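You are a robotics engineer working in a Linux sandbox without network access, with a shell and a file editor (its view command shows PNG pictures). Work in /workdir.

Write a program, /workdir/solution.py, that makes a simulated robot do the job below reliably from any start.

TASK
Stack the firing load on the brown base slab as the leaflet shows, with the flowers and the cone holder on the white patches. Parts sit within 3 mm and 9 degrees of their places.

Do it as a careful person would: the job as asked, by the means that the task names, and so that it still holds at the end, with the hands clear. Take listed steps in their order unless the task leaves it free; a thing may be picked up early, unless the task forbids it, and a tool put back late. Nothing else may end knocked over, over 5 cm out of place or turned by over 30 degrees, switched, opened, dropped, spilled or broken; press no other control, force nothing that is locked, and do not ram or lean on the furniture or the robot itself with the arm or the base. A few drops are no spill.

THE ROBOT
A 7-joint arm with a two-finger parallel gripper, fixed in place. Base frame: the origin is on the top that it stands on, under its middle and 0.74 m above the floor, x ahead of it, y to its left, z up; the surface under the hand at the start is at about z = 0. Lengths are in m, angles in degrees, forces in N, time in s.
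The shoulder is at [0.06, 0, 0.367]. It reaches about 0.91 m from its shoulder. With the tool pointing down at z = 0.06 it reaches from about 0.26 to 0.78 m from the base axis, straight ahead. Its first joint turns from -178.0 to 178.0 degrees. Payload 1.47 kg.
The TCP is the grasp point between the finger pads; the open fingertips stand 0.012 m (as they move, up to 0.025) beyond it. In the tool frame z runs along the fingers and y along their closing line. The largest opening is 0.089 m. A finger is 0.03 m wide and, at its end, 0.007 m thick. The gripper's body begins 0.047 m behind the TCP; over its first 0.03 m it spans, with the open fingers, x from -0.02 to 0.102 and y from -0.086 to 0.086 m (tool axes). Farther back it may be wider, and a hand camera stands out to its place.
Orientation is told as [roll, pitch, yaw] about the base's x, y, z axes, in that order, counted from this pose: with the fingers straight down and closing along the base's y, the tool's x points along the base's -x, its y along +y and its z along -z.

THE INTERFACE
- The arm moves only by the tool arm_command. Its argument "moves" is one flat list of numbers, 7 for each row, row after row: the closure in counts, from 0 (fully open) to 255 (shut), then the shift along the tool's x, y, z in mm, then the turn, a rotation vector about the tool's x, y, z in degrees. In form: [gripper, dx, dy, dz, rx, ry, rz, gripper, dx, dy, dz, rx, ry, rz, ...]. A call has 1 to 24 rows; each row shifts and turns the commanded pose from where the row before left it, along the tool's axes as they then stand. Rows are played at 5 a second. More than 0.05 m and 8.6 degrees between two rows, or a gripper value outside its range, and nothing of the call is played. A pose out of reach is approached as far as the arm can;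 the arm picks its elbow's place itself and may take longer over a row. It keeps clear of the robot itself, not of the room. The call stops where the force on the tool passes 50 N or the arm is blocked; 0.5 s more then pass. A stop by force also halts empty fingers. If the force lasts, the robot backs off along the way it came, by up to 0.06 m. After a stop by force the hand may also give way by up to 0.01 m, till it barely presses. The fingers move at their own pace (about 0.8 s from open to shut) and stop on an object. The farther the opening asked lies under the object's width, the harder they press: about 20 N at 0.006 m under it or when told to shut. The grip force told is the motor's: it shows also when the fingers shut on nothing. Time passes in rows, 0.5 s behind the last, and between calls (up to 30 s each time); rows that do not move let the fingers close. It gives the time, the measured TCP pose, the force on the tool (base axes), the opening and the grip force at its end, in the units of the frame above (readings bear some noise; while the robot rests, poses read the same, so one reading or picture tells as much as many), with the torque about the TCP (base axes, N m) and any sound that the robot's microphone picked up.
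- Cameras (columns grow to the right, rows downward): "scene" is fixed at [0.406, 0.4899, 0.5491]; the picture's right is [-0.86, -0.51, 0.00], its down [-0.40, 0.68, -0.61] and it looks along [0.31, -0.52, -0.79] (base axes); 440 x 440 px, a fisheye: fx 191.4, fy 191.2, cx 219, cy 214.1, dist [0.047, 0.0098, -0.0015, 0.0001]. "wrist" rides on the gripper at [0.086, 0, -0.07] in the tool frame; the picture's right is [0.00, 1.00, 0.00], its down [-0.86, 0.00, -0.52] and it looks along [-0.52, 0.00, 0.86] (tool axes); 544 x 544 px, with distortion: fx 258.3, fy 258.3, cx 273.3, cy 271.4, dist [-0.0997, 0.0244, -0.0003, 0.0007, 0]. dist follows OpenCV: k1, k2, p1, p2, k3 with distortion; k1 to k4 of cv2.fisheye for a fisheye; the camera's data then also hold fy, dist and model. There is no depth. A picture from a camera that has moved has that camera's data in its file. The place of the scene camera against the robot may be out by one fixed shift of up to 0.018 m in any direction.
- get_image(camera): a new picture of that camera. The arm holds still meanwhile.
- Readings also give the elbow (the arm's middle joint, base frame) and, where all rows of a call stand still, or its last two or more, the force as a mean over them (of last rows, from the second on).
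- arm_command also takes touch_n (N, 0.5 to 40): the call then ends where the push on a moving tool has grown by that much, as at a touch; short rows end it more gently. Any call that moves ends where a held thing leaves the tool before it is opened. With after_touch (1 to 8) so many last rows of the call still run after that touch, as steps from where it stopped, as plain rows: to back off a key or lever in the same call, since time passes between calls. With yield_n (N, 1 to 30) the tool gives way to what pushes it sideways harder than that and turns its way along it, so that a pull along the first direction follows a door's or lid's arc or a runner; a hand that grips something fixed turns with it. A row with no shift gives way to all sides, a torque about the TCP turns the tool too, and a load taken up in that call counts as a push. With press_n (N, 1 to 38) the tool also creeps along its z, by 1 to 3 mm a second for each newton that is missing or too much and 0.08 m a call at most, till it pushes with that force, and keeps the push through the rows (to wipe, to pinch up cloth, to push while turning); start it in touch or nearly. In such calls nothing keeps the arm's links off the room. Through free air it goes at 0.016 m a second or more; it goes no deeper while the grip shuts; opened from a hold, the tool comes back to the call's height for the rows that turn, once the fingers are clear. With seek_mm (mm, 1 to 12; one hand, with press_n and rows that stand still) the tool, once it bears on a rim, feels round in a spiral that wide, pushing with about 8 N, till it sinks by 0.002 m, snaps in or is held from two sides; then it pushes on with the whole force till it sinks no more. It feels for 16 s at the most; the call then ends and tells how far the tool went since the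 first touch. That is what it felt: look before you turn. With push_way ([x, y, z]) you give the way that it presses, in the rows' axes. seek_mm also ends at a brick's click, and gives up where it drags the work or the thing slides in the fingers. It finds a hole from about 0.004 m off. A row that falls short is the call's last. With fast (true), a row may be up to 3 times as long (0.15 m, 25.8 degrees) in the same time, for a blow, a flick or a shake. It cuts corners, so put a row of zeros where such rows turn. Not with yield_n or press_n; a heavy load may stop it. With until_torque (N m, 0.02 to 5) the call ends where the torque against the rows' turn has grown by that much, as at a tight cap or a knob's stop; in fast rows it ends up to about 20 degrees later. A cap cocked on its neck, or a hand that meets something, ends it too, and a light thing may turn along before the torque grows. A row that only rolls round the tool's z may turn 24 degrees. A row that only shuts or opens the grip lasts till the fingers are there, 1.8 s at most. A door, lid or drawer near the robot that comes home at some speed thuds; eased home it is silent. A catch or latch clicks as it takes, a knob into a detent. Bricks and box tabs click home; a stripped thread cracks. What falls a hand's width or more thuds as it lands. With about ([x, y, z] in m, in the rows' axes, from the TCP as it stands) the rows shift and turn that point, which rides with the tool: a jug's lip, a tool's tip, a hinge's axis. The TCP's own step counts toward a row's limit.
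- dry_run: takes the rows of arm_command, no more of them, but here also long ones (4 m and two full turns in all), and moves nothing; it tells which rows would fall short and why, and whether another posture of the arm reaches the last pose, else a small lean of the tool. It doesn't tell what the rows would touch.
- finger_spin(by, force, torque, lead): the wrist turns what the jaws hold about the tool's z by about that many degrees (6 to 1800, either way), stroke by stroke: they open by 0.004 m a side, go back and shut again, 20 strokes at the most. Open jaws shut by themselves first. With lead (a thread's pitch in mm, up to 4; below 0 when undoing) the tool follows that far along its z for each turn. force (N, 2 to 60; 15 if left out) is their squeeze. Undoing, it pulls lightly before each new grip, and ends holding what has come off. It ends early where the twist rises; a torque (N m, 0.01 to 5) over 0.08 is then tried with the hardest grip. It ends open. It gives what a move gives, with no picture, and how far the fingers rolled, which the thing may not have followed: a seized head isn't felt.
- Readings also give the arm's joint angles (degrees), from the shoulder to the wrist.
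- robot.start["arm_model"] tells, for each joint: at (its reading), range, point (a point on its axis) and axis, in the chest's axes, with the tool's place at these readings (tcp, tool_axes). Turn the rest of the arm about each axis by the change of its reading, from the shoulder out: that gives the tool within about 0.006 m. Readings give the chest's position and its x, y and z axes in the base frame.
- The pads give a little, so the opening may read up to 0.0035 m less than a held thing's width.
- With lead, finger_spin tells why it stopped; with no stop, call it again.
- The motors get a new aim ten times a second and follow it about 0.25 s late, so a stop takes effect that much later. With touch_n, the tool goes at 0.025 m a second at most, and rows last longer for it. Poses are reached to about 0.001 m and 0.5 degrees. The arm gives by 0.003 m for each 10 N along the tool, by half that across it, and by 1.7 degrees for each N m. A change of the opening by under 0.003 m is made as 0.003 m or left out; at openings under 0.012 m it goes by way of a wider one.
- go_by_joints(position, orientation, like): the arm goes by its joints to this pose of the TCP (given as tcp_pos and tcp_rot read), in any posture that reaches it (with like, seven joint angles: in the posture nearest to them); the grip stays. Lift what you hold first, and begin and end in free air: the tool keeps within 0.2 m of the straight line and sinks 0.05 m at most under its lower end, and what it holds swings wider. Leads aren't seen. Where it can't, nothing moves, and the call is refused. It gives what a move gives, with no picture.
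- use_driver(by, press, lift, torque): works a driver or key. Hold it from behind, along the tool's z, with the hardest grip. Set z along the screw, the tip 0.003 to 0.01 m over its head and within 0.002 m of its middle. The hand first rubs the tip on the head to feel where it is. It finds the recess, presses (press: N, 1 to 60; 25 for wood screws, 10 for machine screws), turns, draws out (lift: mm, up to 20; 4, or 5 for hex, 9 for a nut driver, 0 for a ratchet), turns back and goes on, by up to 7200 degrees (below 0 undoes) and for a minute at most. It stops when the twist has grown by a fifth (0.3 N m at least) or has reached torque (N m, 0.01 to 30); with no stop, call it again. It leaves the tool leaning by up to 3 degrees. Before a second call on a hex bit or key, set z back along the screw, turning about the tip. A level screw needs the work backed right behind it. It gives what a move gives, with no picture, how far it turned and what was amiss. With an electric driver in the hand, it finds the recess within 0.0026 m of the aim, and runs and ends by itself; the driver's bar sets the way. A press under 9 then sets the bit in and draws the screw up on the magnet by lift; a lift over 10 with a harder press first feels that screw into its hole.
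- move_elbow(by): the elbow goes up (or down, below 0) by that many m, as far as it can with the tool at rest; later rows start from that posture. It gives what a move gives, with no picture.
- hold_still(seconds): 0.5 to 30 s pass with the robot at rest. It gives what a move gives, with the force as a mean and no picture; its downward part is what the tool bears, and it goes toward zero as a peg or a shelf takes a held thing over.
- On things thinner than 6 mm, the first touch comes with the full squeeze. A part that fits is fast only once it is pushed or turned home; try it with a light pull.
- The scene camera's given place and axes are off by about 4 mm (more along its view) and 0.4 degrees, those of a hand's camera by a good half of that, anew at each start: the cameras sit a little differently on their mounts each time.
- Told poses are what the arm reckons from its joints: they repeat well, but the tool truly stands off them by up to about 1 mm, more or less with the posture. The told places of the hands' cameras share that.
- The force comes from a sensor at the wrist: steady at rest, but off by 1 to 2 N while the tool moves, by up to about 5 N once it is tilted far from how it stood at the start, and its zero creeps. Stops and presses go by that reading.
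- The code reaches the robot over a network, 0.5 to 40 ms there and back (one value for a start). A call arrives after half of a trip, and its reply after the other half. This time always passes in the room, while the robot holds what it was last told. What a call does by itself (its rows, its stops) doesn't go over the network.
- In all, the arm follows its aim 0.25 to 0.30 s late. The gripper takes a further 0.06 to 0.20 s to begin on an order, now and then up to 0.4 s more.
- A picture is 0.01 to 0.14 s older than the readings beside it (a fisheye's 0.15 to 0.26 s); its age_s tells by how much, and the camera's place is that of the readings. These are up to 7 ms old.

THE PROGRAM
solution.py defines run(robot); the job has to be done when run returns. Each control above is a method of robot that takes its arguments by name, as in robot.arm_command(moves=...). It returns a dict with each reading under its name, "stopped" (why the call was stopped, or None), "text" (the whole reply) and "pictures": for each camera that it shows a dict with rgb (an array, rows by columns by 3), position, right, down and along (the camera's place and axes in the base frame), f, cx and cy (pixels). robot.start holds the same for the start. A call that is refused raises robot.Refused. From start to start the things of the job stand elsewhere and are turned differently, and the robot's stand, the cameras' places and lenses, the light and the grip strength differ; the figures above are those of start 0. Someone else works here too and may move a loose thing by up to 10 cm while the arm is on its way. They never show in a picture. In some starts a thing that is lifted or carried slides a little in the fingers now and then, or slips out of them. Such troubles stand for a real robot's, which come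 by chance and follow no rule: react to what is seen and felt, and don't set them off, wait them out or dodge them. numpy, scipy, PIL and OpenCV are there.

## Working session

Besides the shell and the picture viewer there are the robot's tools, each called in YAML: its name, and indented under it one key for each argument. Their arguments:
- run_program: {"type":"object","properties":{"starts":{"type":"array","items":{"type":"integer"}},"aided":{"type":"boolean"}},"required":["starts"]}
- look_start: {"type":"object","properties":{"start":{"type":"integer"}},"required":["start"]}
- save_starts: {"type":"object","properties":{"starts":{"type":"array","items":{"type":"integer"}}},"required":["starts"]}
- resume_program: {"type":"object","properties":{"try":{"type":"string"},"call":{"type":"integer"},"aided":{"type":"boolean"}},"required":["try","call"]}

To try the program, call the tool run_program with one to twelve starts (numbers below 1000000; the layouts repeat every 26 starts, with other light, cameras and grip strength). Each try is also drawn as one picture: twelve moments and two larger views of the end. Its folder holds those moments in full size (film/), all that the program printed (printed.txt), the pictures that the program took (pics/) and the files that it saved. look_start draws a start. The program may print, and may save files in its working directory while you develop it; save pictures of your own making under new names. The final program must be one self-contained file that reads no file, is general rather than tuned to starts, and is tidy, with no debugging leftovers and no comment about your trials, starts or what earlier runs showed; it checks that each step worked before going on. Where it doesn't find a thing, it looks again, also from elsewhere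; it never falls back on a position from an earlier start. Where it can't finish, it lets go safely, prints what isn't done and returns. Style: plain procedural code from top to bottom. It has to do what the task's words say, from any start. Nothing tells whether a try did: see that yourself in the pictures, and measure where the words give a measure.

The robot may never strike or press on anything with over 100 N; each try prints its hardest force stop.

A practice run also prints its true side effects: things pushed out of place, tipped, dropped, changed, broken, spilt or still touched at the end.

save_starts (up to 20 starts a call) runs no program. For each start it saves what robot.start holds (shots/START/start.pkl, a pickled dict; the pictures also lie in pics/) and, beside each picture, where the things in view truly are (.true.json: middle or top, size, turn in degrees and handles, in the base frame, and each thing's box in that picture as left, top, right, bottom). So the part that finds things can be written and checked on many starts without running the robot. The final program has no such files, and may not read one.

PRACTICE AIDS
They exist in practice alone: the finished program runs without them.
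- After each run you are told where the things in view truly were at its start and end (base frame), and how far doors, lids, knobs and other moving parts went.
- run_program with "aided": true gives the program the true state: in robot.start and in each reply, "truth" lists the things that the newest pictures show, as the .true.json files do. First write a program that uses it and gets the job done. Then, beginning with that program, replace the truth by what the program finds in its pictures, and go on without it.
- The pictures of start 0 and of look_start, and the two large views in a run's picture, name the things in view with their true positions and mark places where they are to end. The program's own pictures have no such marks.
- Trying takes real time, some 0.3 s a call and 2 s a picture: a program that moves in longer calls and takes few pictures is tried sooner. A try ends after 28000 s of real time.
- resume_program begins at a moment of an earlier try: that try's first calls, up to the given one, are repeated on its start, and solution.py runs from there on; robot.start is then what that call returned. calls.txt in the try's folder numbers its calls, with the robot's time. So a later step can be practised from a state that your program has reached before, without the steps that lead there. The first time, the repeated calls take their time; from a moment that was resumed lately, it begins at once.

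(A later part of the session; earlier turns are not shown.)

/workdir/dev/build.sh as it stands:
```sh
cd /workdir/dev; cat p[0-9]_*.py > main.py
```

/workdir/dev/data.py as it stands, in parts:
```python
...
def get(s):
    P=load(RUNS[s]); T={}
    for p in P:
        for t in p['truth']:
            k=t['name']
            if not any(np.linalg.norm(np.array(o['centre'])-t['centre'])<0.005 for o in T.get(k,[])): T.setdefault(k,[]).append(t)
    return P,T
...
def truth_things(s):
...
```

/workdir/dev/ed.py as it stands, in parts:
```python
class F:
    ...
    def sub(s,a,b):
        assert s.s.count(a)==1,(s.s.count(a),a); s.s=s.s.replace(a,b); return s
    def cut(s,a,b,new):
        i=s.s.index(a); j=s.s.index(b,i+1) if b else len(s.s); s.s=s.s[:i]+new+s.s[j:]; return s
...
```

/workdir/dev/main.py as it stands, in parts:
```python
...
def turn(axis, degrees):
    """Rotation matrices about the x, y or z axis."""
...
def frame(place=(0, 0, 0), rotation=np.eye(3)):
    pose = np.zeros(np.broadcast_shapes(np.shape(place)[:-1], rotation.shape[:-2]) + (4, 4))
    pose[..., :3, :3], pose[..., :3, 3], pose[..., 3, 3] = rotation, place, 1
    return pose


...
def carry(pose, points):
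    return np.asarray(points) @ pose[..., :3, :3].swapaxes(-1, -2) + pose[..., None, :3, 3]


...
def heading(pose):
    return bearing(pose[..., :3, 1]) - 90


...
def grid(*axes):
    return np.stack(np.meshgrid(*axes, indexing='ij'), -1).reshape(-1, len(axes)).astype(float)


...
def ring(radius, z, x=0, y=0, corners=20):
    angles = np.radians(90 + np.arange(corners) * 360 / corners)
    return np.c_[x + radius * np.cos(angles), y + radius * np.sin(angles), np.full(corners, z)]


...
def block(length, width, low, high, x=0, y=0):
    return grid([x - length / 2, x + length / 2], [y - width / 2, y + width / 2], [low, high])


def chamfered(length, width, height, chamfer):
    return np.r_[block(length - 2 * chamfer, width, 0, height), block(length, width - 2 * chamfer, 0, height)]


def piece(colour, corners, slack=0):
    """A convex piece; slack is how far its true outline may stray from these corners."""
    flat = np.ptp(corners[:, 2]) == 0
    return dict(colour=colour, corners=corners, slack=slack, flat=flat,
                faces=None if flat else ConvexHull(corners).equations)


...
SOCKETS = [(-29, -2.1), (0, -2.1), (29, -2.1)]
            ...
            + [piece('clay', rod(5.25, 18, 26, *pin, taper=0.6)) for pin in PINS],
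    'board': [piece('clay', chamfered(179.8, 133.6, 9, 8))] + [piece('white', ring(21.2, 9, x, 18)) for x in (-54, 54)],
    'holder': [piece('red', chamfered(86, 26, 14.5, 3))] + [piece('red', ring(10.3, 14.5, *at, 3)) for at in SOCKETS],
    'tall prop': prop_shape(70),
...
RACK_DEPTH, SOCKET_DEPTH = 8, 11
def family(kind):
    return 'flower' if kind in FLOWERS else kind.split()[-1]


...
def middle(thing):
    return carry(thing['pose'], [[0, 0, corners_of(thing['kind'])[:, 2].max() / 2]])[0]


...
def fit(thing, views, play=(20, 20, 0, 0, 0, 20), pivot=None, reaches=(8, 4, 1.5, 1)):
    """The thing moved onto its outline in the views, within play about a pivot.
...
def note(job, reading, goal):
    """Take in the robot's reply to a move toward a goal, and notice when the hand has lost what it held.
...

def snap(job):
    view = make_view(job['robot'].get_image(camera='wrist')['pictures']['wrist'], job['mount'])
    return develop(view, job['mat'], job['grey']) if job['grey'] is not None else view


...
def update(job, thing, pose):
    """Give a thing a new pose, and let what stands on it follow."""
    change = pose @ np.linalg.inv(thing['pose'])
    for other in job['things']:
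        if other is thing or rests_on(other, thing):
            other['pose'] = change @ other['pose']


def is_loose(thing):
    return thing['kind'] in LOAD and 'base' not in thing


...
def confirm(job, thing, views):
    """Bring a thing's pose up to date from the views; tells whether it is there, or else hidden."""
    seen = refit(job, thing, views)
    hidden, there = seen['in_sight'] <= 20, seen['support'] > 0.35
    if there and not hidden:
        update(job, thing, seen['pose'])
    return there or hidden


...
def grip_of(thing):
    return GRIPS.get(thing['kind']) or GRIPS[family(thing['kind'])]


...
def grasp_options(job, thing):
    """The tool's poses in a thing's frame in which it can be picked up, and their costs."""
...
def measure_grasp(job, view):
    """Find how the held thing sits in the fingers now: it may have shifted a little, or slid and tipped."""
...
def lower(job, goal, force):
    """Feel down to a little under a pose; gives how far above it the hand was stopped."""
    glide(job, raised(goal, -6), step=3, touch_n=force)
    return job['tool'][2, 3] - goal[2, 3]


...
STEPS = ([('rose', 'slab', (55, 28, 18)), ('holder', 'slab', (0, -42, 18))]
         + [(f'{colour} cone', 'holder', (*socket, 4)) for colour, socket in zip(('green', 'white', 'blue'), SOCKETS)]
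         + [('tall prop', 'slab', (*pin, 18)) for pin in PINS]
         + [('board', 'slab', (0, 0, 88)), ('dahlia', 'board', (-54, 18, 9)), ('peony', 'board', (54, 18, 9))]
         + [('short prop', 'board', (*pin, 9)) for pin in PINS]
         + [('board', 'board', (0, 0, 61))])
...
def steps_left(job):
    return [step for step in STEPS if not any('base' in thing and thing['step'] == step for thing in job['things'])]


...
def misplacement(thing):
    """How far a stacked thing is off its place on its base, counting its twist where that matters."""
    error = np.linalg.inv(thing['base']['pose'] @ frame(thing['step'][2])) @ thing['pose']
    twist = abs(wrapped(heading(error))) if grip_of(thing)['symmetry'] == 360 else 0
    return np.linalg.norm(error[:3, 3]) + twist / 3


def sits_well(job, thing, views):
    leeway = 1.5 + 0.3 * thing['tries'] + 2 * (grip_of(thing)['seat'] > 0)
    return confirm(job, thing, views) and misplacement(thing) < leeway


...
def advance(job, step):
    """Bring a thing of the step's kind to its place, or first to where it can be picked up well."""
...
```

```bash
cd /workdir; cat dev/p5_job.py
```

```text
# ------------------------------------------------------------------ planning a transfer

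# Per kind or family, standing upright: the opening for the approach, the least width in the grip,
# the heights that the lowest finger corner may have, the heights between which the pads hold, the step
# between the grip's possible turns, the step between turns that are alike, and how deep it goes into its seat.
GRIPS = {
    'flower': dict(opening=62, width=38, lows=(2.5, 11.5), band=(17, 27), turns=15, symmetry=15, seat=0),
    'holder': dict(opening=36, width=26, lows=(2.5,), band=(2, 14), turns=180, symmetry=360, seat=0),
    'cone': dict(opening=26, width=14, lows=(14.5,), band=(14, 26), turns=60, symmetry=120, seat=SOCKET_DEPTH),
    'tall prop': dict(opening=38, width=25, lows=(43,), band=(43, 70), turns=15, symmetry=15, seat=9),
    'short prop': dict(opening=38, width=25, lows=(25,), band=(25, 52), turns=15, symmetry=15, seat=9),
    'board': dict(opening=35, width=24, lows=(-4,), band=(0, 9), turns=180, symmetry=360, seat=18),
}
BOARD_BAR = -2.75
PITCHES = np.arange(-66, 49, 6)


def grip_of(thing):
    return GRIPS.get(thing['kind']) or GRIPS[family(thing['kind'])]


def fingers_for(thing):
    return finger_points(grip_of(thing)['opening'], grip_of(thing)['width'])


def pinch(rotations, width, centre, band, low):
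    """Tool poses with the lowest finger corner at low, and the pads' part within band of a point centred on it."""
    pad = carry(frame(rotation=rotations), grid(np.arange(-15, 16), [0], fingertip(width) - np.arange(37)))
    heights = low - pad[..., 2].min(-1)
    touching = (abs(pad[..., 2] + heights[..., None] - centre[2]) < band)[..., None] + 1e-9
    places = centre - (pad * touching).sum(-2) / touching.sum(-2)
    places[..., 2] = heights
    return frame(places, rotations)


def grasp_poses(thing):
    """Tool poses that grip a thing across its axis, by variant, yaw and pitch, and each variant's price."""
    grip, pose = grip_of(thing), thing['pose']
    centre, foot = carry(pose, [(0, BOARD_BAR * (thing['kind'] == 'board'), np.mean(grip['band'])), (0, 0, 10)])
    if not upright(thing):
        rotations = attitude(bearing(pose[:3, 2]) + np.array([[0], [180]]), PITCHES)
        ground = carry(pose, corners_of(thing['kind']))[:, 2].min()
        return np.array([pinch(rotations, grip['width'], at, 4, ground + 1.5) for at in (centre, foot)]), [0, 25]
    yaws = np.arange(0, 360, grip['turns'])[:, None]
    variants = grid(grip['lows'], (0, -4, 4, -8, 8) if thing['kind'] == 'board' else [0])
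    poses = np.array([pinch(attitude(heading(pose) + skew + yaws, PITCHES), grip['width'], centre,
                            np.ptp(grip['band']) / 2, pose[2, 3] + low) for low, skew in variants])
    if family(thing['kind']) == 'cone':  # between a flat side and the edge opposite, which is twice as far out
        poses[..., :3, 3] += poses[..., :3, 1] * (2.33 * np.cos(np.radians(3 * yaws)))[..., None]
    return poses, abs(variants - variants[0]) @ (1.5, 3)


def lean_cost(poses):
    return (180 - tilt(poses)) / 3


def grasp_options(job, thing):
    """The tool's poses in a thing's frame in which it can be picked up, and their costs."""
    poses, prices = grasp_poses(thing)
    cost = awkwardness(poses, apart_from(job, thing), fingers_for(thing)) + lean_cost(poses)
    cost += np.reshape(prices, (-1, 1, 1))
    for failed in job['failed']:
        cost += 40 * np.exp(-np.linalg.norm(((poses - failed) * (100, 100, 100, 1))[..., :3, :], axis=(-2, -1)) / 30)
    usable = np.isfinite(cost)
    if grip_of(thing)['symmetry'] == 15 and upright(thing):
        usable &= (cost == cost.min((0, 1))) & (cost < cost.min() + 40)
    return np.linalg.inv(thing['pose']) @ poses[usable], cost[usable]


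def best_transfer(job, thing, options, targets, prices=0):
    """The cheapest of the grasps and target poses as (cost, grasp, index of the target)."""
    grasps, cost = options
    if not len(grasps):
        return np.inf, None, None
    poses = targets @ grasps[:, None]
    cost = cost[:, None] + prices + lean_cost(poses) + awkwardness(poses, apart_from(job, thing), fingers_for(thing))
    grasp, target = np.unravel_index(cost.argmin(), cost.shape)
    return cost.min(), grasps[grasp], target


def free_spots(job, thing):
    """The roomiest few spots on the mat within easy reach; for a board, the vacant rails."""
    if thing['kind'] == 'board':
        spots = carry(job['mat'], RAILS)
        return spots[height_at(height_map(job['things']), spots) == 12]
    room = cv2.distanceTransform((height_map(apart_from(job, thing)) == 12).astype(np.uint8), cv2.DIST_L2, 5) * CELL
    spots = carry(job['mat'], grid(np.arange(-400, 401, 10), np.arange(-150, 151, 10), [12]))
    merit = np.minimum(height_at(room, spots), 80) - abs(np.hypot(*(spots - LINKS[0])[:, :2].T) - 480) / 10
    merit[height_at(room, spots) < np.abs(corners_of(thing['kind'])[:, :2]).max() + 15] = -np.inf
    chosen = []
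    while len(chosen) < 5 and np.isfinite(merit.max()):
        chosen.append(spots[merit.argmax()])
        merit[np.linalg.norm(spots - chosen[-1], axis=1) < 60] = -np.inf
    return np.array(chosen).reshape(-1, 3)


def in_the_way(job, thing):
    """The loose neighbour that makes a thing hard to pick up and is easier to pick up itself, if any."""
    def cost(thing, without=None):
        return grasp_options(dict(job, things=apart_from(job, without)), thing)[1].min(initial=1000)

    now = cost(thing)
    near = [other for other in apart_from(job, thing) if now > 50 and is_loose(other) and other['kind'] != 'board'
            and distance(other['pose'], thing['pose']) < 180]
    savings = [now - cost(thing, other) - cost(other) for other in near]
    return near[np.argmax(savings)] if max(savings, default=0) > 25 else None


def plan_set_down(job, thing, options):
    """A grasp and a pose on the mat: upright if it can be, else lying so that it can be stood up next."""
    spots = free_spots(job, thing)
    require(len(spots), f"there is no free spot for the {thing['kind']}")
    yaws = heading(job['mat']) + np.arange(0, 360, 180 if thing['kind'] == 'board' else 30)
    turns = frame(spots[:, None], turn('z', yaws)).reshape(-1, 4, 4)
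    cost, grasp, index = best_transfer(job, thing, options, turns)
    if cost < 120 or upright(thing):
        require(np.isfinite(cost), f"the {thing['kind']} cannot be set down")
        return grasp, turns[index]
    lying = turns @ resting(thing['kind'], thing['pose'][:3, :3])
    head_first = np.array([grasp_poses(dict(thing, pose=pose))[0][0, 0, 2] for pose in lying])
    prices = awkwardness(head_first, apart_from(job, thing), fingers_for(thing))
    cost, grasp, index = best_transfer(job, thing, options, lying, prices)
    require(np.isfinite(cost), f"the {thing['kind']} cannot be picked up")
    return grasp, lying[index]


# ------------------------------------------------------------------ picking and placing

def pick(job, thing, grasp):
    grip = grip_of(thing)
    job['failed'].append(thing['pose'] @ grasp)
    set_opening(job, grip['opening'])
    travel(job, raised(thing['pose'] @ grasp, 65))
    require(confirm(job, thing, [snap(job)]), f"the {thing['kind']} is not where it was seen")
    goal = thing['pose'] @ grasp
    reach_for(job, raised(goal, 60))
    reach_for(job, goal, step=6, touch_n=5)
    shortfall = np.linalg.inv(goal) @ job['tool'][:, 3]
    if thing['kind'] == 'board':  # gripped askew, it turns to lie flat on the pads
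        grasp = frame(rotation=turn('z', -wrapped(2 * heading(grasp)) / 2)) @ grasp
    set_opening(job, 0)
    require(grip['width'] - 5 < job['width'] < grip['opening'] - 6, f"the fingers missed the {thing['kind']}")
    job['failed'].pop()
    thing.update(grasp=grasp @ frame(shortfall[:3] * (1, 0, 1)), width=job['width'], sunk=0)
    job['held'] = thing
    reach_for(job, raised(job['aim'], 30) if upright(thing) else job['aim'] @ frame((0, 0, -30)), step=15)


def measure_grasp(job, view):
    """Find how the held thing sits in the fingers now: it may have shifted a little, or slid and tipped."""
    thing = job['held']
    pivot = frame(carry(job['tool'], [(0, 0, 12)])[0], turn('z', heading(job['tool'])))
    held = np.linalg.inv(pivot) @ job['tool'] @ np.linalg.inv(thing['grasp'])
    give = {'flower': (3, 3, 0, 0, 0, 0), 'board': (1, 0.5, 1, 0, 4, 1)}.get(family(thing['kind']), (0, 0, 3, 0, 0, 0))
    fits = [fit(dict(thing, pose=pivot @ held), [view], give, pivot, reaches=(4, 2, 1))]
    fits += [fit(dict(thing, pose=pivot @ frame((0, 0, -slide), turn('y', tip)) @ held), [view], (1, 0.5, 5, 0, 3, 0),
                 pivot, reaches=(4, 2, 1)) for slide, tip in grid((0, 6, 12, 18, 24), (0, -7, 7))]
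    seen = max(fits, key=lambda seen: seen['support'] + 0.2 * (seen is fits[0]))
    if seen['support'] > 0.3:
        thing['grasp'] = np.linalg.inv(seen['pose']) @ job['tool']
    update(job, thing, job['tool'] @ np.linalg.inv(thing['grasp']))


def lower(job, goal, force):
    """Feel down to a little under a pose; gives how far above it the hand was stopped."""
    glide(job, raised(goal, -6), step=3, touch_n=force)
    return job['tool'][2, 3] - goal[2, 3]


def seat(job, goal, depth):
    """Put the held thing down, depth into its seat; where it lands on the rim, try a little to each side."""
    force = 8 if job['held']['kind'] == 'board' else 4
    sides = np.r_[[(0, 0, 0)], ring(1.5, 0, corners=4)[[2, 0, 1, 3]], ring(3, 0, corners=8)]
    for side in sides @ turn('z', heading(goal) + 90).T:
        aim = frame(side) @ goal
        reach_for(job, raised(aim, depth + 5), step=10)
        gap = lower(job, aim, force)
        if 2 < gap < depth - 1:
            gap = lower(job, aim, force + 4)
        if gap < 3 or not depth:
            return
        reach_for(job, raised(job['aim'], depth + 5 - gap), step=10)
    raise RuntimeError(f"the {job['held']['kind']} did not go into its seat")


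def release(job, pose):
    """Leave the held thing in this pose and draw the hand up."""
    thing, job['held'] = job['held'], None
    update(job, thing, pose)
    set_opening(job, grip_of(thing)['opening'])
    reach_for(job, raised(job['aim'], 50), step=15)


def set_down(job, target):
    """Put the held thing on the mat."""
    thing = job['held']
    travel(job, raised(target @ thing['grasp'], 35))
    measure_grasp(job, snap(job))
    seat(job, target @ thing['grasp'], 0)
    release(job, target)
    thing['studied'] = False


def let_go(job):
    """Free the hand and raise it: what it holds goes on the mat, or else straight down till it touches."""
    thing = job['held']
    try:
        if thing:
            set_down(job, plan_set_down(job, dict(thing, pose=np.eye(4)), (thing['grasp'][None], np.zeros(1)))[1])
    except (RuntimeError, job['robot'].Refused):
        if job['held']:
            job['held'] = None
            glide(job, raised(job['aim'], -job['aim'][2, 3]), step=5, touch_n=6)
    if job['grip'] == 255:
        set_opening(job, job['width'] + 14)
    glide(job, raised(job['aim'], max(280 - job['aim'][2, 3], 0)), step=25)


# ------------------------------------------------------------------ the job

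# The leaflet's steps: what goes where on which base.
STEPS = ([('rose', 'slab', (55, 28, 18)), ('holder', 'slab', (0, -42, 18))]
         + [(f'{colour} cone', 'holder', (*socket, 4)) for colour, socket in zip(('green', 'white', 'blue'), SOCKETS)]
         + [('tall prop', 'slab', (*pin, 18)) for pin in PINS]
         + [('board', 'slab', (0, 0, 88)), ('dahlia', 'board', (-54, 18, 9)), ('peony', 'board', (54, 18, 9))]
         + [('short prop', 'board', (*pin, 9)) for pin in PINS]
         + [('board', 'board', (0, 0, 61))])


def base_of(job, step):
    bases = [thing for thing in job['things'] if thing['kind'] == step[1] and not is_loose(thing)]
    require(bases, f'no {step[1]} is to be seen')
    return bases[0]


def steps_left(job):
    return [step for step in STEPS if not any('base' in thing and thing['step'] == step for thing in job['things'])]


def ideal_pose(thing):
    return ideal_pose(thing['base']) @ frame(thing['step'][2]) if 'base' in thing else thing['pose']


def place_on(base, step):
    """A step's place on its base, drawn toward its ideal place as far as a seat's play allows."""
    place = base['pose'] @ frame(step[2])
    error = (ideal_pose(base) @ frame(step[2]) - place)[:3, 3]
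    return frame(error * 0.7 / max(np.linalg.norm(error), 0.7)) @ place


def misplacement(thing):
    """How far a stacked thing is off its place on its base, counting its twist where that matters."""
    error = np.linalg.inv(thing['base']['pose'] @ frame(thing['step'][2])) @ thing['pose']
    twist = abs(wrapped(heading(error))) if grip_of(thing)['symmetry'] == 360 else 0
    return np.linalg.norm(error[:3, 3]) + twist / 3


def sits_well(job, thing, views):
    leeway = 1.5 + 0.3 * thing['tries'] + 2 * (grip_of(thing)['seat'] > 0)
    return confirm(job, thing, views) and misplacement(thing) < leeway


def check_level(job):
    """Look over the top level of the stack from two sides; what doesn't sit well counts as loose again."""
    boards = [thing for thing in job['things'] if thing['kind'] == 'board' and not is_loose(thing)]
    base = max(boards or [base_of(job, STEPS[0])], key=lambda thing: thing['pose'][2, 3])
    facing = bearing(base['pose'][:3, 3] - LINKS[0]) + 180
    views = [look_at(job, middle(base), 250, facing + turned, 5) for turned in (-80, 80)]
    confirm(job, base, views)
    level = [thing for thing in job['things'] if rests_on(thing, base)] or [base]
    for thing in sorted(level, key=lambda thing: thing['pose'][2, 3]):
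        if not sits_well(job, thing, views):
            del thing['base']


def put_in_place(job, thing, base, step, spin):
    """Carry the held thing to its place, seat it, and see whether it sits well."""
    depth = grip_of(thing)['seat']
    travel(job, raised(place_on(base, step) @ spin @ thing['grasp'], depth + 30))
    view = snap(job)
    measure_grasp(job, view)
    require(thing['kind'] == 'board' or confirm(job, base, [view]), f"the {base['kind']} is not where it was seen")
    seat(job, place_on(base, step) @ spin @ thing['grasp'], depth)
    release(job, place_on(base, step) @ spin)
    thing.update(base=base, step=step, sunk=SOCKET_DEPTH * (base['kind'] == 'holder'), tries=thing.get('tries', 0) + 1)
    touched, views = [base, thing] if base['kind'] == 'holder' else [thing], [snap(job)]
    if thing['kind'] != 'board':
        confirm(job, touched[0]['base'], views)
    if not all(sits_well(job, thing, views) for thing in touched):
        check_level(job)


def advance(job, step):
    """Bring a thing of the step's kind to its place, or first to where it can be picked up well."""
    base = base_of(job, step)
    loose = [thing for thing in job['things'] if thing['kind'] == step[0] and is_loose(thing)]
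    require(loose, f'no {step[0]} is to be seen')
    loose = [thing for thing in loose if thing.get('step') == step] or loose
    angles = np.arange(0, 360, grip_of(loose[0])['symmetry'])
    spins = frame(rotation=turn('z', angles))
    prices = 10 * (angles > 0) * (len(angles) == 3)
    plans = [(*best_transfer(job, thing, grasp_options(job, thing), place_on(base, step) @ spins, prices), thing)
             for thing in loose if upright(thing)]
    # The harder board goes first, while the load is still low; of the props, the easiest.
    plans = sorted((plan for plan in plans if np.isfinite(plan[0])), key=lambda plan: plan[0], reverse=step[0] == 'board')
    cost, grasp, index, thing = plans[0] if plans else (np.inf, None, None, loose[0])
    neighbour = in_the_way(job, thing)
    if neighbour:
        thing, cost = neighbour, np.inf
    if not thing.get('studied') and (thing['kind'] in FLOWERS or not upright(thing)):
        study(job, thing)
    elif np.isfinite(cost):
        pick(job, thing, grasp)
        put_in_place(job, thing, base, step, spins[index])
    else:
        grasp, target = plan_set_down(job, thing, grasp_options(job, thing))
        pick(job, thing, grasp)
        set_down(job, target)


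def take_stock(job):
    """Find out where everything is, at the start and after a setback."""
    if job['grey'] is None:
        find_workplace(job)
    if any('base' in thing for thing in job['things']):
        check_level(job)
    views = survey(job)
    if not job['mount'].any():
        measure_mount(job, base_of(job, STEPS[0]), views)


def stack(job):
    """Work through the steps; each level is checked before a board covers it."""
    for _ in range(3 * len(STEPS)):
        if steps_left(job) and steps_left(job)[0][0] == 'board':
            check_level(job)
        if not steps_left(job):
            return
        advance(job, steps_left(job)[0])


def run(robot):
    job = dict(robot=robot, held=None, grip=0, grey=None, mount=np.zeros(6), failed=[], things=[])
    note(job, robot.start, np.eye(4))
    for _ in range(10):
        try:
            take_stock(job)
            stack(job)
            break
        except (RuntimeError, robot.Refused) as trouble:
            print('Setback:', trouble)
            let_go(job)
    let_go(job)
    for kind, base, _ in steps_left(job):
        print(f'Not done: the {kind} is not in its place on the {base}.')
```

View /workdir/start0/pics/000_scene.png

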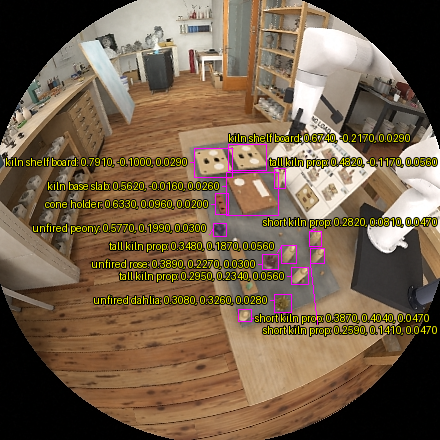

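```bash
cd /workdir; cat dev/wrap.py dev/tr.sh dev/runlog.py dev/t_cmp.py dev/t_plan.py dev/t_why.py dev/ed.py; ls runs; cat solution.py
```

```text
import sys,time,pickle,traceback,os,importlib.util
import numpy as np
spec=importlib.util.spec_from_file_location('main',os.environ.get('MAIN','/workdir/dev/main.py')); m=importlib.util.module_from_spec(spec); spec.loader.exec_module(m)
np.set_printoptions(precision=1,suppress=True,linewidth=200)
LOG=dict(fits=[],n=0,calls=0,truth={},time={},err=[]); J={}; STOP=[None]
class Done(BaseException): pass
class Proxy:
    def __init__(s,r): s.r=r; s.start=r.start; s.Refused=r.Refused
    def __getattr__(s,k):
        def f(**kw):
            LOG['calls']+=1; t=time.time()
            try: out=getattr(s.r,k)(**kw)
            except s.r.Refused as e: say('REFUSED',k,e,np.array(kw.get('like',0))); raise
            LOG['time'][k]=LOG['time'].get(k,0)+time.time()-t
            if k=='get_image': LOG['n']+=1; LOG['truth'][LOG['n']]=out.get('truth')
            else:
                J['clock']=out['clock']; J['force']=out['ft_force']
                if out['stopped'] and 'as much as was asked' not in out['stopped']: say('STOP',k,out['stopped'][:200])
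                elif 'out of reach' in out['text']: say('OUT OF REACH',out['text'][-160:])
                if 'thud' in out['text'] or 'sound' in out['text'].lower(): say('SOUND',[l for l in out['text'].split('\n') if 'thud' in l or 'sound' in l.lower()][0][-150:])
            return out
        return f
def say(*a):
    s=' '.join(str(x) for x in a); open('trace.txt','a').write(f"[{LOG['calls']} p{LOG['n']} {J.get('clock',0):.0f}s] {s}\n")
def wrap(name,before=None,after=None):
    f=getattr(m,name)
    def g(*a,**k):
        b=before(*a,**k) if before else None
        r=f(*a,**k)
        if after: after(r,b,*a,**k)
        return r
    setattr(m,name,g)
def short(t): return t['kind'].replace(' cone','').replace(' prop','')
def snapped(v,b,job): v['n']=LOG['n']; J['job']=job; LOG.update(mount=job['mount'],grey=job['grey'],mat=job.get('mat'))
wrap('snap',after=snapped)
def keep(tag,t,views): LOG['fits'].append((tag,{k:t[k] for k in ('kind','pose','sunk','support') if k in t},[v['n'] for v in views]))
def refitted(r,b,job,thing,views,*a,**k):
    if len(views)>3: return
    keep('refit',r,views); say(' ',short(thing),f"s{r['support']:.2f}"+(f"/{r['in_sight']}" if r['in_sight']<40 else ''),(m.middle(r)-m.middle(thing))[:2])
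wrap('refit',after=refitted)
def measured(r,g,job,view):
    t=job['held']; a=job['tool']@np.linalg.inv(g); b=job['tool']@np.linalg.inv(t['grasp']); R=m.turn('z',m.heading(job['tool']))
    f=m.fit(dict(t,pose=b),[view],np.full(6,1e-3),reaches=(1,)); keep('hand',f,[view])
    ry=(m.Rotation.from_matrix(b[:3,:3]@a[:3,:3].T).as_rotvec(degrees=True)@R)[1]
    say(' hand',f"s{f['support']:.2f}",(b[:3,3]-a[:3,3])@R,f'ry{ry:.1f}' if abs(ry)>.05 else '')
wrap('measure_grasp',before=lambda job,view:job['held']['grasp'],after=measured)
wrap('lower',after=lambda r,b,job,goal,force:say(f' gap {r:.1f}',(job['tool']-goal)[:2,3],'' if job['stopped'] else 'NO TOUCH'))
wrap('note',after=lambda r,b,job,reading,goal:LOG['err'].append((LOG['calls'],bool(job['stopped']),(job['tool']-goal)[:3,3],job['tool'][:3,3])))
def picking(job,t,g):
    T=t['pose']@g; say('PICK',short(t),m.middle(t).round().astype(int),f"y{m.heading(T):.0f} p{-np.degrees(np.arcsin(T[2,0])):.0f}",'' if m.upright(t) else 'lying')
wrap('pick',before=picking,after=lambda r,b,job,t,g:say(f" w{job['width']:.1f}"))
def placed(r,b,job,t,base,step,spin):
    if 'base' not in t: say(' AGAIN')
    else: say(' off',(np.linalg.inv(m.ideal_pose(t))@t['pose'])[:2,3])
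    if STOP[0] and STOP[0](job): raise Done
wrap('put_in_place',after=placed)
wrap('check_level',before=lambda job:say('CHECK'))
wrap('set_down',before=lambda job,T:say(' SET DOWN',T[:3,3],f'tilt {m.tilt(T):.0f}'))
wrap('survey',after=lambda r,b,job:say('survey',', '.join(f"{t['kind']}{'' if m.upright(t) else ' L'} {t['support']:.2f}" for t in job['things'] if m.is_loose(t) and (t.get('support',1)<0.6 or not m.upright(t))),len(job['things'])))
wrap('study',after=lambda r,b,job,t:say('study',t['kind'],f"s{t['support']:.2f} tilt {m.tilt(t['pose']):.0f}"))
wrap('measure_mount',after=lambda r,b,job,*a:say('mount',np.round(job['mount'],2).tolist()))
m.print=lambda *a:(say('##',*a),print(*a))
def run(robot):
    t0=time.time()
    try: m.run(Proxy(robot))
    except Done: pass
    except Exception: say(traceback.format_exc()); print(traceback.format_exc()[-600:])
    job=J['job']; LOG['things']=[{k:t[k] for k in ('kind','pose','step') if k in t} for t in job['things']]
    pickle.dump(LOG,open('log.pkl','wb')); print('calls',LOG['calls'],'pics',LOG['n'],f'{time.time()-t0:.0f}s',{k:round(v) for k,v in LOG['time'].items()})
for d in "$@"; do for r in /workdir/runs/$d*; do echo "== $r"; cat $r/trace.txt | sed -E 's/^\[[0-9]+ (p[0-9]+) [0-9]+s\]/\1/' | tr '\n' '|' | sed -E 's/\|p[0-9]+  +/; /g; s/\|/\n/g; s/  +/ /g; s/\[ /[/g; s/ \]/]/g; s/ ;/;/g; s/ p-0/ p0/g'; tail -1 $r/printed.txt; done; done
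import sys,json,glob;sys.path.insert(0,'/workdir/dev')
from data import *
import main as m
def open_run(name):
    d=glob.glob(f'/workdir/runs/{name}*')[0]; L=pickle.load(open(d+'/log.pkl','rb')); L['dir']=d
    L['files']=[f for f in sorted(glob.glob(d+'/pics/*_wrist.png'),key=lambda f:int(f.split('/')[-1].split('_')[0])) if '/000_' not in f]; return L
def view(L,n,mount=None):
    f=L['files'][n-1]; p=json.load(open(f[:-3]+'json')); p['rgb']=cv2.imread(f)[...,::-1].copy()
    v=m.develop(m.make_view(p,L['mount'] if mount is None else mount),L['mat'],L['grey']); v['n']=n; return v
def show(L,sel,r=80,s=2,cols=5,labels=False,out='/tmp/o.png'):
    ims=[];lab=[]
    for tag,t,ns in L['fits']:
        for n in ns:
            if sel(tag,t,n):
                v=view(L,n); big=t['kind'] in m.FLAT
                for lb in ((False,True) if labels else (False,)):
                    ims.append(cv2.resize(zoom(v,[(t,t['pose'])],v['pose'][:3,3]+100*v['pose'][:3,2],270,1,lb),(2*r*s,)*2,interpolation=cv2.INTER_AREA) if big else zoom(v,[(t,t['pose'])],m.middle(t),r,s,lb)); lab.append(f"{n} {tag} {t['support']:.2f}")
    mont(ims,out,cols,0,lab)
from runlog import *
L=open_run(sys.argv[1]); lo,hi=int(sys.argv[2]),int(sys.argv[3])
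ax=m.Rotation.from_matrix(np.array([[0,1,0],[-0.857,0,-0.515],[-0.515,0,0.857]]).T).as_matrix()
S=[t for t in L['things'] if t['kind']=='slab'][0]['pose']; S=[t['pose'] for tag,t,ns in L['fits'] if t['kind']=='slab'][0]; Si=np.linalg.inv(S); last=0
for tag,t,ns in L['fits']:
    if not lo<=ns[0]<=hi: continue
    c=m.middle(t) if 'cone' not in t['kind'] else m.carry(t['pose'],[(0,2.33,29.1)])[0]
    tr=min(L['truth'][ns[0]],key=lambda o:np.linalg.norm(np.array(o['centre'])*1000-c)); e=np.array(tr['centre'])*1000
    if ns[0]!=last:
        v=view(L,ns[0]); tool=Si@v['told']@np.linalg.inv(m.frame((86,0,-70),ax)); print(f"\n{ns[0]} tool {tool[:2,3].round(1)} h{m.heading(tool):.0f}",end=' '); last=ns[0]
    print(f"| {tag[0]} {t['kind'][:5]} {m.carry(Si,[c])[0,:2].round(1)} T{m.carry(Si,[e])[0,:2].round(1)}"+(f" t{tr['tilt']} dz{e[2]-c[2]:.1f}" if tag=='hand' else ''),end=' ')
import sys,time;sys.path.insert(0,'/workdir/dev')
from data import *
import main as m
def desc(T):
    q,ok=m.postures(T[None]); p=np.degrees(np.arcsin(T[2,0])); return f"p{p:.0f} q4 {q[0,3]:.0f}"
for s in map(int,sys.argv[1:]):
    F,mat=truth_things(s); known=[]
    job=dict(things=known+F,mat=mat,failed=[],held=None); out=[]; t0=time.time()
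    m.check_level=lambda job:None
    def pick(job,thing,grasp):
        c=m.awkwardness((thing['pose']@grasp)[None],m.apart_from(job,thing),m.fingers_for(thing))[0]
        thing['grasp']=grasp; thing.pop('sunk',0); job['held']=thing; job['d']=(c,desc(thing['pose']@grasp))
    def rep(job,T,tag):
        thing=job['held']; c=m.awkwardness((T@thing['grasp'])[None],m.apart_from(job,thing),m.fingers_for(thing))[0]
        if tag or max(c,job['d'][0])>29 or abs(int(job['d'][1].split()[0][1:]))>30: out.append(f"{thing['kind']}{tag}: {job['d'][0]:.0f} {job['d'][1]} > {c:.0f} {desc(T@thing['grasp'])}")
        thing['pose']=T
    def put(job,thing,base,step,spin): rep(job,base['pose']@m.frame(step[2])@spin,''); thing.update(base=base,step=step,tries=1)
    m.pick=pick; m.put_in_place=put; m.set_down=lambda job,T: rep(job,T,' ASIDE'); m.study=lambda job,t:t.update(studied=True)
    try:
        for i in range(30):
            if not m.steps_left(job): break
            m.advance(job,m.steps_left(job)[0])
    except RuntimeError as e: out.append(f'FAIL {e}')
    print(s,len(F),f'{time.time()-t0:.0f}s',' | '.join(out))
import sys,time;sys.path.insert(0,'/workdir/dev')
from data import *
import main as m
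def why(s,kind,keep=None):
    F,mat=truth_things(s); C=[t for t in F if t['kind']==kind]
    t=max(C,key=lambda t:np.hypot(*(t['pose'][:2,3]-(60,0)))+1000*(not m.upright(t)))
    job=dict(things=[x for x in F if x is t or keep is None or x['kind'] in keep+('robot','mat','leaflet','slab')],mat=mat,failed=[])
    c=m.middle(t); print('==',s,kind,c,'r',np.hypot(*(c[:2]-(60,0))).round(),'az',m.bearing(c-(60,0,0)).round(),'head',m.heading(t['pose']).round(),'axis',t['pose'][:3,2])
    G=m.grasp_poses(t)[0]; G=G.reshape((-1,)+G.shape[2:]); q,ok=m.postures(G.reshape(-1,4,4)); pts=m.arm_points(q,m.fingers_for(t)); H=m.height_map(m.apart_from(job,t))
    lv=sum(m.is_clear(m.widened(H,k),pts).astype(int) for k in (0,2,4,6,10,14,20)).reshape(G.shape[:2]); ok=ok.reshape(G.shape[:2]); q=q.reshape(G.shape[:2]+(7,))
    for i in range(len(G)): print(int(m.wrapped(m.heading(G[i,0]))),' '.join((f"{q[i,j,3]:3.0f}" if ok[i,j] else '  -')+('!' if abs(q[i,j,6])>168 else '/')+str(lv[i,j]) for j in range(G.shape[1])))
    return job,t,G
if __name__=='__main__':
    truth_things(8)
    job,t,G=why(2,'short prop',keep=())
    o=m.grasp_options(job,t); print(o[1]); sp=m.free_spots(job,t); print(sp)
    print(m.resting(t['kind'],t['pose'][:3,:3]), t['pose'])
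class F:
    def __init__(s,n): s.n='/workdir/dev/'+n; s.s=open(s.n).read()
    def sub(s,a,b):
        assert s.s.count(a)==1,(s.s.count(a),a); s.s=s.s.replace(a,b); return s
    def cut(s,a,b,new):
        i=s.s.index(a); j=s.s.index(b,i+1) if b else len(s.s); s.s=s.s[:i]+new+s.s[j:]; return s
    def __enter__(s): return s
    def __exit__(s,t,*a):
        if t is None:
            open(s.n,'w').write(s.s); import os; os.system('sh /workdir/dev/build.sh')
003_start1
004_start0
005_start0
005_start10
006_start0
007_start0
008_start0
009_start0
010_start1
010_start2
010_start3
011_start0
011_start11
011_start14
011_start17
011_start20
011_start22
011_start25
011_start4
011_start5
011_start6
011_start8
011_start9
012_start0
013_start0
014_start0
014_start9
015_start0
import sys,time,pickle; sys.path.insert(0,'/workdir/dev')
import numpy as np, main as m
np.set_printoptions(precision=1,suppress=True,linewidth=200)
def run(robot):
    job = dict(robot=robot, held=None, grip=255, grey=None, mount=np.zeros(6), failed=[], things=[])
    m.note(job,robot.start,np.eye(4))
    out=open('o.txt','w')
    def rep(tag):
        r=robot.get_image(camera='wrist'); T=[(t['name'][:4],t['centre'],t['tilt']) for t in r['truth'] if 'blue' in t['name'] or 'holder' in t['name']]
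        print(tag,job['tool'][:3,3],round(m.tilt(job['tool']),1),bool(job['stopped']),r.get('ft_force'),T,file=out)
    rep('start')
    for d in (4,3,3,4,8):
        m.glide(job,m.raised(job['aim'],-d),step=3,touch_n=4); rep('down')
        if job['stopped']: break
    m.set_opening(job,26); rep('open')
    m.glide(job,m.raised(job['aim'],50),step=15); rep('up')
    out.close()
```

```bash
cd /workdir/dev; cat > /tmp/e.py <<'EOF'
import sys; sys.path.insert(0,'/workdir/dev')
from ed import F
with F('p1_geometry.py') as f:
    f.sub('''def chamfered(length, width, height, chamfer):
    return np.r_[block(length - 2 * chamfer, width, 0, height), block(length, width - 2 * chamfer, 0, height)]
''','''def chamfered(length, width, low, high, chamfer):
    return np.r_[block(length - 2 * chamfer, width, low, high), block(length, width - 2 * chamfer, low, high)]
''')
    f.sub("chamfered(179.8, 133.6, 9, 8))] + [piece('white', ring(21.2, 9, x, 18)) for x in (-54, 54)],","chamfered(179.8, 133.6, 0, 9, 8))]\n             + [piece('white', ring(21.2, 9, x, 18)) for x in (-54, 54)],")
    f.sub("chamfered(86, 26, 14.5, 3))] + [piece('red', ring(10.3, 14.5, *at, 3)) for at in SOCKETS],","chamfered(86, 26, 0.7, 14.5, 3))]\n              + [piece('red', ring(10.3, 14.5, *at, 3)) for at in SOCKETS],")
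with F('p4_look.py') as f:
    f.sub('''def snap(job):
''','''def snap(job):
    """A picture from the wrist camera, once the arm has come to rest."""
    note(job, job['robot'].hold_still(seconds=0.5), job['aim'])
''')
    f.sub("seen['in_sight'] <= 20","seen['in_sight'] <= 10")
with F('p5_job.py') as f:
    f.cut("# Per kind or family, standing upright","BOARD_BAR = ",'''# Per kind or family, standing upright:
#   opening, width  the fingers' opening for the approach, and the least width in the grip
#   lows, band      the heights that the lowest finger corner may have, and between which the pads hold
#   turns, symmetry the step between the grip's possible turns, and between turns that are alike
#   seat, leeway    how deep the thing goes into its seat, and how far off its place it may be left
#   give            how far it may shift and turn in the fingers as they close
GRIPS = {
    'flower': dict(opening=62, width=38, lows=(2.5, 11.5), band=(17, 27), turns=15, symmetry=15,
                   seat=0, leeway=1.4, give=(3, 3, 0, 0, 0, 0)),
    'holder': dict(opening=36, width=26, lows=(2.5,), band=(2, 14), turns=180, symmetry=360,
                   seat=0, leeway=1.1, give=(0, 0, 3, 0, 0, 0)),
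    'cone': dict(opening=26, width=14, lows=(14.5,), band=(14, 26), turns=60, symmetry=120,
                 seat=SOCKET_DEPTH, leeway=3.5, give=(0, 0, 3, 0, 0, 0)),
    'tall prop': dict(opening=38, width=25, lows=(43,), band=(43, 70), turns=15, symmetry=15,
                      seat=9, leeway=2.3, give=(0, 0, 3, 0, 0, 0)),
    'short prop': dict(opening=38, width=25, lows=(25,), band=(25, 52), turns=15, symmetry=15,
                       seat=9, leeway=2.3, give=(0, 0, 3, 0, 0, 0)),
    'board': dict(opening=35, width=24, lows=(-4,), band=(0, 9), turns=180, symmetry=360,
                  seat=18, leeway=2.3, give=(1, 0.5, 1, 0, 4, 1)),
}
''')
    f.cut("def measure_grasp","def lower(",'''def measure_grasp(job, view):
    """Find how the held thing sits in the fingers now: it may have shifted a little, or slid down and tipped."""
    thing = job['held']
    pivot = frame(carry(job['tool'], [(0, 0, 12)])[0], turn('z', heading(job['tool'])))
    held, give = np.linalg.inv(pivot) @ job['tool'] @ np.linalg.inv(thing['grasp']), grip_of(thing)['give']
    fits = [fit(dict(thing, pose=pivot @ held), [view], give, pivot, reaches=(4, 2, 1))]
    tips = (0, -7, 7) if family(thing['kind']) in ('prop', 'board') else [0]
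    fits += [fit(dict(thing, pose=pivot @ frame((0, 0, -slide), turn('y', tip)) @ held), [view],
                 np.maximum(give, (0, 0, 5, 0, 3 * (tip != 0), 0)), pivot, reaches=(4, 2, 1))
             for slide, tip in grid((0, 6, 12, 18, 24), tips)]
    seen = max(fits, key=lambda seen: seen['support'] + 0.2 * (seen is fits[0]))
    if seen['support'] > 0.3:
        thing['grasp'] = np.linalg.inv(seen['pose']) @ job['tool']
    update(job, thing, job['tool'] @ np.linalg.inv(thing['grasp']))


''')
    f.cut("def sits_well","def check_level",'''def sits_well(job, thing, views):
    """Whether a stacked thing is in its place; the leeway grows with each try, and once props hem it in."""
    hemmed_in = any(family(other['kind']) == 'prop' and other.get('base') is thing['base'] for other in job['things'])
    leeway = grip_of(thing)['leeway'] + 0.3 * thing['tries'] + 1.2 * hemmed_in
    return confirm(job, thing, views) and misplacement(thing) < leeway


''')
    f.sub('''         + [('board', 'board', (0, 0, 61))])
''','''         + [('board', 'board', (0, 0, 61))])
CHECKED_BEFORE = [step for before, step in zip(STEPS, STEPS[1:])
                  if family(step[0]) in ('prop', 'board') and step[0] != before[0]]
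''')
    f.sub('''    """Work through the steps; each level is checked before a board covers it."""''','''    """Work through the steps; each level is checked before props hem it in and before a board covers it."""''')
    f.sub("if steps_left(job) and steps_left(job)[0][0] == 'board':","if steps_left(job) and steps_left(job)[0] in CHECKED_BEFORE:")
EOF
python /tmp/e.py; cat > /tmp/w8.py <<'EOF'
import sys,time;sys.path.insert(0,'/workdir/dev')
from data import *
import main as m
np.set_printoptions(precision=1,suppress=True,linewidth=200)
F,mat=truth_things(8)
job=dict(things=F,mat=mat,failed=[],held=None)
def pick(job,thing,grasp): thing['grasp']=grasp; thing.pop('sunk',0); job['held']=thing
def put(job,thing,base,step,spin): thing['pose']=base['pose']@m.frame(step[2])@spin; thing.update(base=base,step=step,tries=1)
m.pick=pick; m.put_in_place=put; m.study=lambda job,t:t.update(studied=True)
def sd(job,T): job['held']['pose']=T; print('aside',job['held']['kind'])
m.set_down=sd
try:
    for i in range(30):
        st=m.steps_left(job)[0]; m.advance(job,st)
except RuntimeError as e: print(e,st)
for t in F: print(t['kind'],m.middle(t),'base' in t)
for t in F:
    if t['kind']=='short prop' and m.is_loose(t):
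        g,c=m.grasp_options(job,t); print(c,[round(m.heading(t['pose']@x)) for x in g],[round(np.degrees(np.arcsin((t['pose']@x)[2,0]))) for x in g])
EOF
python /tmp/w8.py
```

```text
the short prop cannot be set down ('short prop', 'board', (72, -47, 9))
robot [  0.   0. 210.] False
mat [480. 405.  12.] False
slab [480. 385.  25.] False
tall prop [480.  335.   73.8] True
tall prop [408.  432.   73.8] True
tall prop [552.  432.   73.8] True
board [730.  488.   28.5] False
board [480.  385.  104.5] True
short prop [606.  469.   46.8] False
short prop [480.  335.  143.8] True
short prop [552.  432.  143.8] True
rose [425. 357.  48.] True
dahlia [534.  367.  124.5] True
peony [426. 367. 127.] True
holder [480.  427.   37.2] True
green cone [509.  429.1  63.1] True
white cone [480.  429.1  63.1] True
blue cone [451.  429.1  63.1] True
leaflet [517.7 209.  132.5] False
[] [] []
```

```bash
cd /workdir/dev; cat data.py | head -80; cat > /tmp/w9.py <<'EOF'
import sys,time;sys.path.insert(0,'/workdir/dev')
from data import *
import main as m
np.set_printoptions(precision=1,suppress=True,linewidth=200)
for s in range(26):
    if s==13: continue
    F,mat=truth_things(s)
    slab=[t for t in F if t['kind']=='slab'][0]
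    G=[];bases={'slab':slab}
    for st in m.STEPS:
        g=dict(kind=st[0],pose=bases[st[1]]['pose']@m.frame(st[2])); bases.setdefault(st[0],g); G.append(g)
    fix=[t for t in F if not m.is_loose(t)]; out=[]
    for t in filter(m.is_loose,F):
        idx=[i for i,st in enumerate(m.STEPS) if st[0]==t['kind']]
        c=[m.grasp_options(dict(things=fix+G[:i]+[t],failed=[]),t)[1].min(initial=999) for i in (0,idx[0],idx[-1])]
        if c[2]>c[0]+12: out.append(f"{t['kind']} {np.round(c)} at {(np.linalg.inv(slab['pose'])@t['pose'])[:2,3].round()}")
    print(s,len(F),' | '.join(out),flush=True)
EOF
time python /tmp/w9.py
```

```text
import sys,glob;sys.path.insert(0,'/workdir/dev')
from vis import *
RUNS={int(d.split('start')[1]):d.split('/')[-1] for d in sorted(glob.glob('/workdir/runs/01[01]_start*'))}
RUNS=dict(sorted(RUNS.items()))
def get(s):
    P=load(RUNS[s]); T={}
    for p in P:
        for t in p['truth']:
            k=t['name']
            if not any(np.linalg.norm(np.array(o['centre'])-t['centre'])<0.005 for o in T.get(k,[])): T.setdefault(k,[]).append(t)
    return P,T
def matframe(T):
    if 'kiln ware board' in T: M=T['kiln ware board'][0]; return np.array(M['centre'])*[1,1,0],M['yaw']
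    b=T['kiln shelf board']; return (np.array(b[0]['centre'])+b[1]['centre'])/2*[1,1,0]+0.25*ax(b[0]['yaw'])[0],b[0]['yaw']
def truepose(t):
    import main as m
    c=np.array(t['centre'])*1000; return m.frame((c[0],c[1],t.get('foot_top_z',[0.012])[0]*1000),m.turn('z',t['yaw']))
def overlay(view,things,col=(0,255,0)):
    import main as m
    im=np.ascontiguousarray(view['rgb'].astype(np.uint8)[...,::-1])
    for k,T in things:
        for x,y in m.project(view,m.carry(T,m.outline(m.showing(k if isinstance(k,dict) else dict(kind=k)),T,view)[:,:3])):
            if 0<=x<543 and 0<=y<543: im[int(y+.5),int(x+.5)]=col
    return im
LC=np.array([(0,0,0),(110,110,110),(255,255,255),(0,255,255),(200,150,100),(60,90,120),(0,120,255),(0,0,255),(200,130,255),(0,140,140),(200,0,140),(0,220,0),(255,60,0)],np.uint8)
def views(s):
    import main as m
    P,T=get(s); mo,my=matframe(T); mat=m.frame(mo*1000,m.turn('z',my)); C=pickle.load(open('/workdir/dev/cal.pkl','rb'))[s]
    V=[m.develop(m.make_view(p,C['mount']),mat,C['grey']) for p in P]
    return P,T,mat,V
np.set_printoptions(precision=2,suppress=True,linewidth=200)
def kindof(n):
    for k in ('slab','holder','rose','dahlia','peony','leaflet'):
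        if k in n: return k
    if 'shelf' in n: return 'board'
    if 'ware' in n: return 'mat'
    return n.split()[0]+' '+n.split()[-1]
def zoom(view,things,at,r=70,s=3,labels=False):
    import main as m
    c=m.project(view,np.array(at,float)); M=np.array([[s,0,s*(r-c[0])],[0,s,s*(r-c[1])]])
    src=LC[view['labels']] if labels else (255*(np.clip(view['rgb'],0,255)/255)**0.7).astype(np.uint8)[...,::-1]
    im=cv2.warpAffine(src,M,(2*r*s,2*r*s),flags=cv2.INTER_NEAREST if labels else cv2.INTER_CUBIC)
    for k,T in things:
        for p in m.project(view,m.carry(T,m.outline(m.showing(k if isinstance(k,dict) else dict(kind=k)),T,view)[:,:3])): cv2.circle(im,tuple(int(round(x)) for x in M@[*p,1]),1,(0,255,0),-1)
        a=m.match_outline(m.showing(k if isinstance(k,dict) else dict(kind=k)),T,view,1.5)
        if a:
            for p in a['edges']: cv2.circle(im,tuple(int(round(x)) for x in M@[*p,1]),1,(0,0,255),-1)
    return im

def truth_things(s):
    import main as m,json
    L=[]
    if s in RUNS: L=[t for v in get(s)[1].values() for t in v]
    else:
        for c in ('scene','wrist'):
            for t in json.load(open(f'/workdir/shots/{s}/pics/000_{c}.true.json'))['things']:
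                if not any(o['name']==t['name'] and o['centre']==t['centre'] for o in L): L.append(t)
    T={}
    for t in L: T.setdefault(t['name'],[]).append(t)
    mo,my=matframe(T); mat=m.frame(mo*1000,m.turn('z',my)); out=[dict(kind='robot',pose=np.eye(4)),dict(kind='mat',pose=mat)]; leaf=mat@m.frame((0,190,0))
    for t in L:
        k=kindof(t['name']); c=np.array(t['centre'])*1000
        if k=='leaflet': leaf=m.frame(c*(1,1,0),m.turn('z',t['yaw']))@m.frame((0,-96,0))
        elif k=='mat' or k not in m.SHAPES: pass
        elif 'yaw' not in t: print('odd',t)
        elif t.get('tilt',0)>30:
            l=m.carry(np.linalg.inv(mat),[c])[0]; a=my+(0 if abs(l[0])>415 else 90*np.sign(l[1]))
            out.append(dict(kind=k,pose=m.frame((c[0],c[1],12*(c[2]>20)))@m.resting(k,m.turn('z',a+90)@m.turn('x',t['tilt']))))
        else: out.append(dict(kind=k,pose=truepose(t)))
    return out+[dict(kind='leaflet',pose=leaf)],mat
0 19 
1 19 
2 19 board [16. 18. 61.] at [-238.  -64.]
3 19 board [18. 20. 34.] at [-250. -103.]
4 19 peony [ 0. 23. 23.] at [-57. 127.]
5 19 peony [ 0. 19. 19.] at [ 45. 113.]
6 19 
7 19 board [18. 18. 32.] at [-250. -103.] | peony [ 0. 23. 23.] at [-57. 123.]
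8 19 board [ 42.  48. 107.] at [-250. -103.] | short prop [  2.   4. 999.] at [-126.  -84.]
9 19 board [25. 27. 43.] at [-250. -103.]
10 19 board [18. 20. 34.] at [-250. -103.]
11 19 board [ 42.  84. 999.] at [-228.  -72.]
12 19 short prop [ 0.  8. 25.] at [ -0. 111.]
14 19 board [ 59.  68. 999.] at [-250. -102.] | peony [ 0. 19. 19.] at [ 80. 114.]
15 17 board [42. 46. 78.] at [-250. -103.]
16 19 board [39. 42. 60.] at [-249. -105.]
17 19 board [18. 20. 34.] at [-250. -103.]
18 19 board [18. 20. 34.] at [-250. -103.]
19 19 board [29. 34. 64.] at [-259.  -13.]
20 19 board [18. 20. 34.] at [-250. -103.]
21 19 board [14. 14. 30.] at [-250. -102.]
22 19 
23 19 board [ 18.  56. 999.] at [-52. 181.]
24 19 board [18. 20. 34.] at [-250. -103.]
25 19 
real	2m28.557s
user	2m26.501s
sys	0m1.530s
```

```bash
cd /workdir/dev; cat > /tmp/e.py <<'EOF'
import sys; sys.path.insert(0,'/workdir/dev')
from ed import F
with F('p5_job.py') as f:
    f.cut("    # The harder board goes first","    neighbour = in_the_way",'''    cost, grasp, index, thing = max((plan for plan in plans if np.isfinite(plan[0])),
                                    key=lambda plan: urgency(plan[3], plan[0], base), default=(np.inf, 0, 0, loose[0]))
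''')
    f.sub('''def advance(job, step):''','''def urgency(thing, cost, base):
    """What the growing load would shut in goes first: the harder board, and a prop that stands close by."""
    if thing['kind'] == 'board':
        return cost
    return max(200 - np.hypot(*(thing['pose'] - base['pose'])[:2, 3]), 0) - cost


def advance(job, step):''')
EOF
python /tmp/e.py; (python t_plan.py 0 1 2 3 4 5 6 7 8 9 10 11 12 > /tmp/pl1.txt 2>&1 &  python t_plan.py 14 15 16 17 18 19 20 21 22 23 24 25 > /tmp/pl2.txt 2>&1; wait); cat /tmp/pl1.txt /tmp/pl2.txt
```

```text
0 19 20s 
1 19 22s tall prop ASIDE: 2 p6 q4 55 > 0 p6 q4 109
2 19 20s board: 4 p42 q4 44 > 2 p42 q4 131 | short prop ASIDE: 0 p-30 q4 156 > 0 p-30 q4 103 | short prop ASIDE: 0 p54 q4 147 > 0 p-36 q4 87
3 19 17s board: 4 p48 q4 43 > 3 p48 q4 124 | peony ASIDE: 0 p-36 q4 147 > 0 p33 q4 71
4 19 17s short prop ASIDE: 4 p-24 q4 158 > 0 p-24 q4 109 | short prop ASIDE: 0 p48 q4 149 > 0 p-42 q4 82
5 19 15s short prop ASIDE: 11 p-30 q4 159 > 0 p-30 q4 115 | short prop ASIDE: 0 p48 q4 156 > 0 p-42 q4 93
6 19 20s board: 0 p54 q4 45 > 6 p54 q4 55
7 19 20s board: 2 p48 q4 44 > 3 p48 q4 124
8 19 20s board: 79 p48 q4 35 > 6 p48 q4 124
9 19 24s blue cone: 59 p0 q4 112 > 29 p0 q4 104 | board: 13 p48 q4 39 > 2 p48 q4 122
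10 19 18s board: 4 p48 q4 43 > 3 p48 q4 124
11 19 23s board: 46 p42 q4 36 > 2 p42 q4 114
12 19 20s peony: 47 p-12 q4 166 > 0 p-12 q4 136
14 19 18s board: 28 p48 q4 31 > 2 p48 q4 131
15 17 1s FAIL no green cone is to be seen
16 19 19s board: 14 p48 q4 38 > 2 p48 q4 119
17 19 18s board: 4 p48 q4 43 > 3 p48 q4 124 | short prop ASIDE: 0 p-24 q4 145 > 0 p66 q4 148
18 19 21s board: 4 p48 q4 43 > 3 p48 q4 124
19 19 22s board: 18 p48 q4 36 > 2 p48 q4 133
20 19 19s board: 4 p48 q4 43 > 3 p48 q4 124
21 19 19s board: 0 p42 q4 45 > 6 p42 q4 124
22 19 17s short prop ASIDE: 71 p-24 q4 163 > 0 p-24 q4 117 | short prop ASIDE: 0 p48 q4 156 > 0 p-42 q4 95
23 19 19s board: 42 p42 q4 39 > 2 p42 q4 102
24 19 21s board: 4 p48 q4 43 > 3 p48 q4 124
25 19 26s short prop ASIDE: 0 p0 q4 55 > 0 p0 q4 85 | tall prop ASIDE: 0 p48 q4 45 > 0 p48 q4 134 | tall prop ASIDE: 0 p-12 q4 113 > 0 p78 q4 138
```

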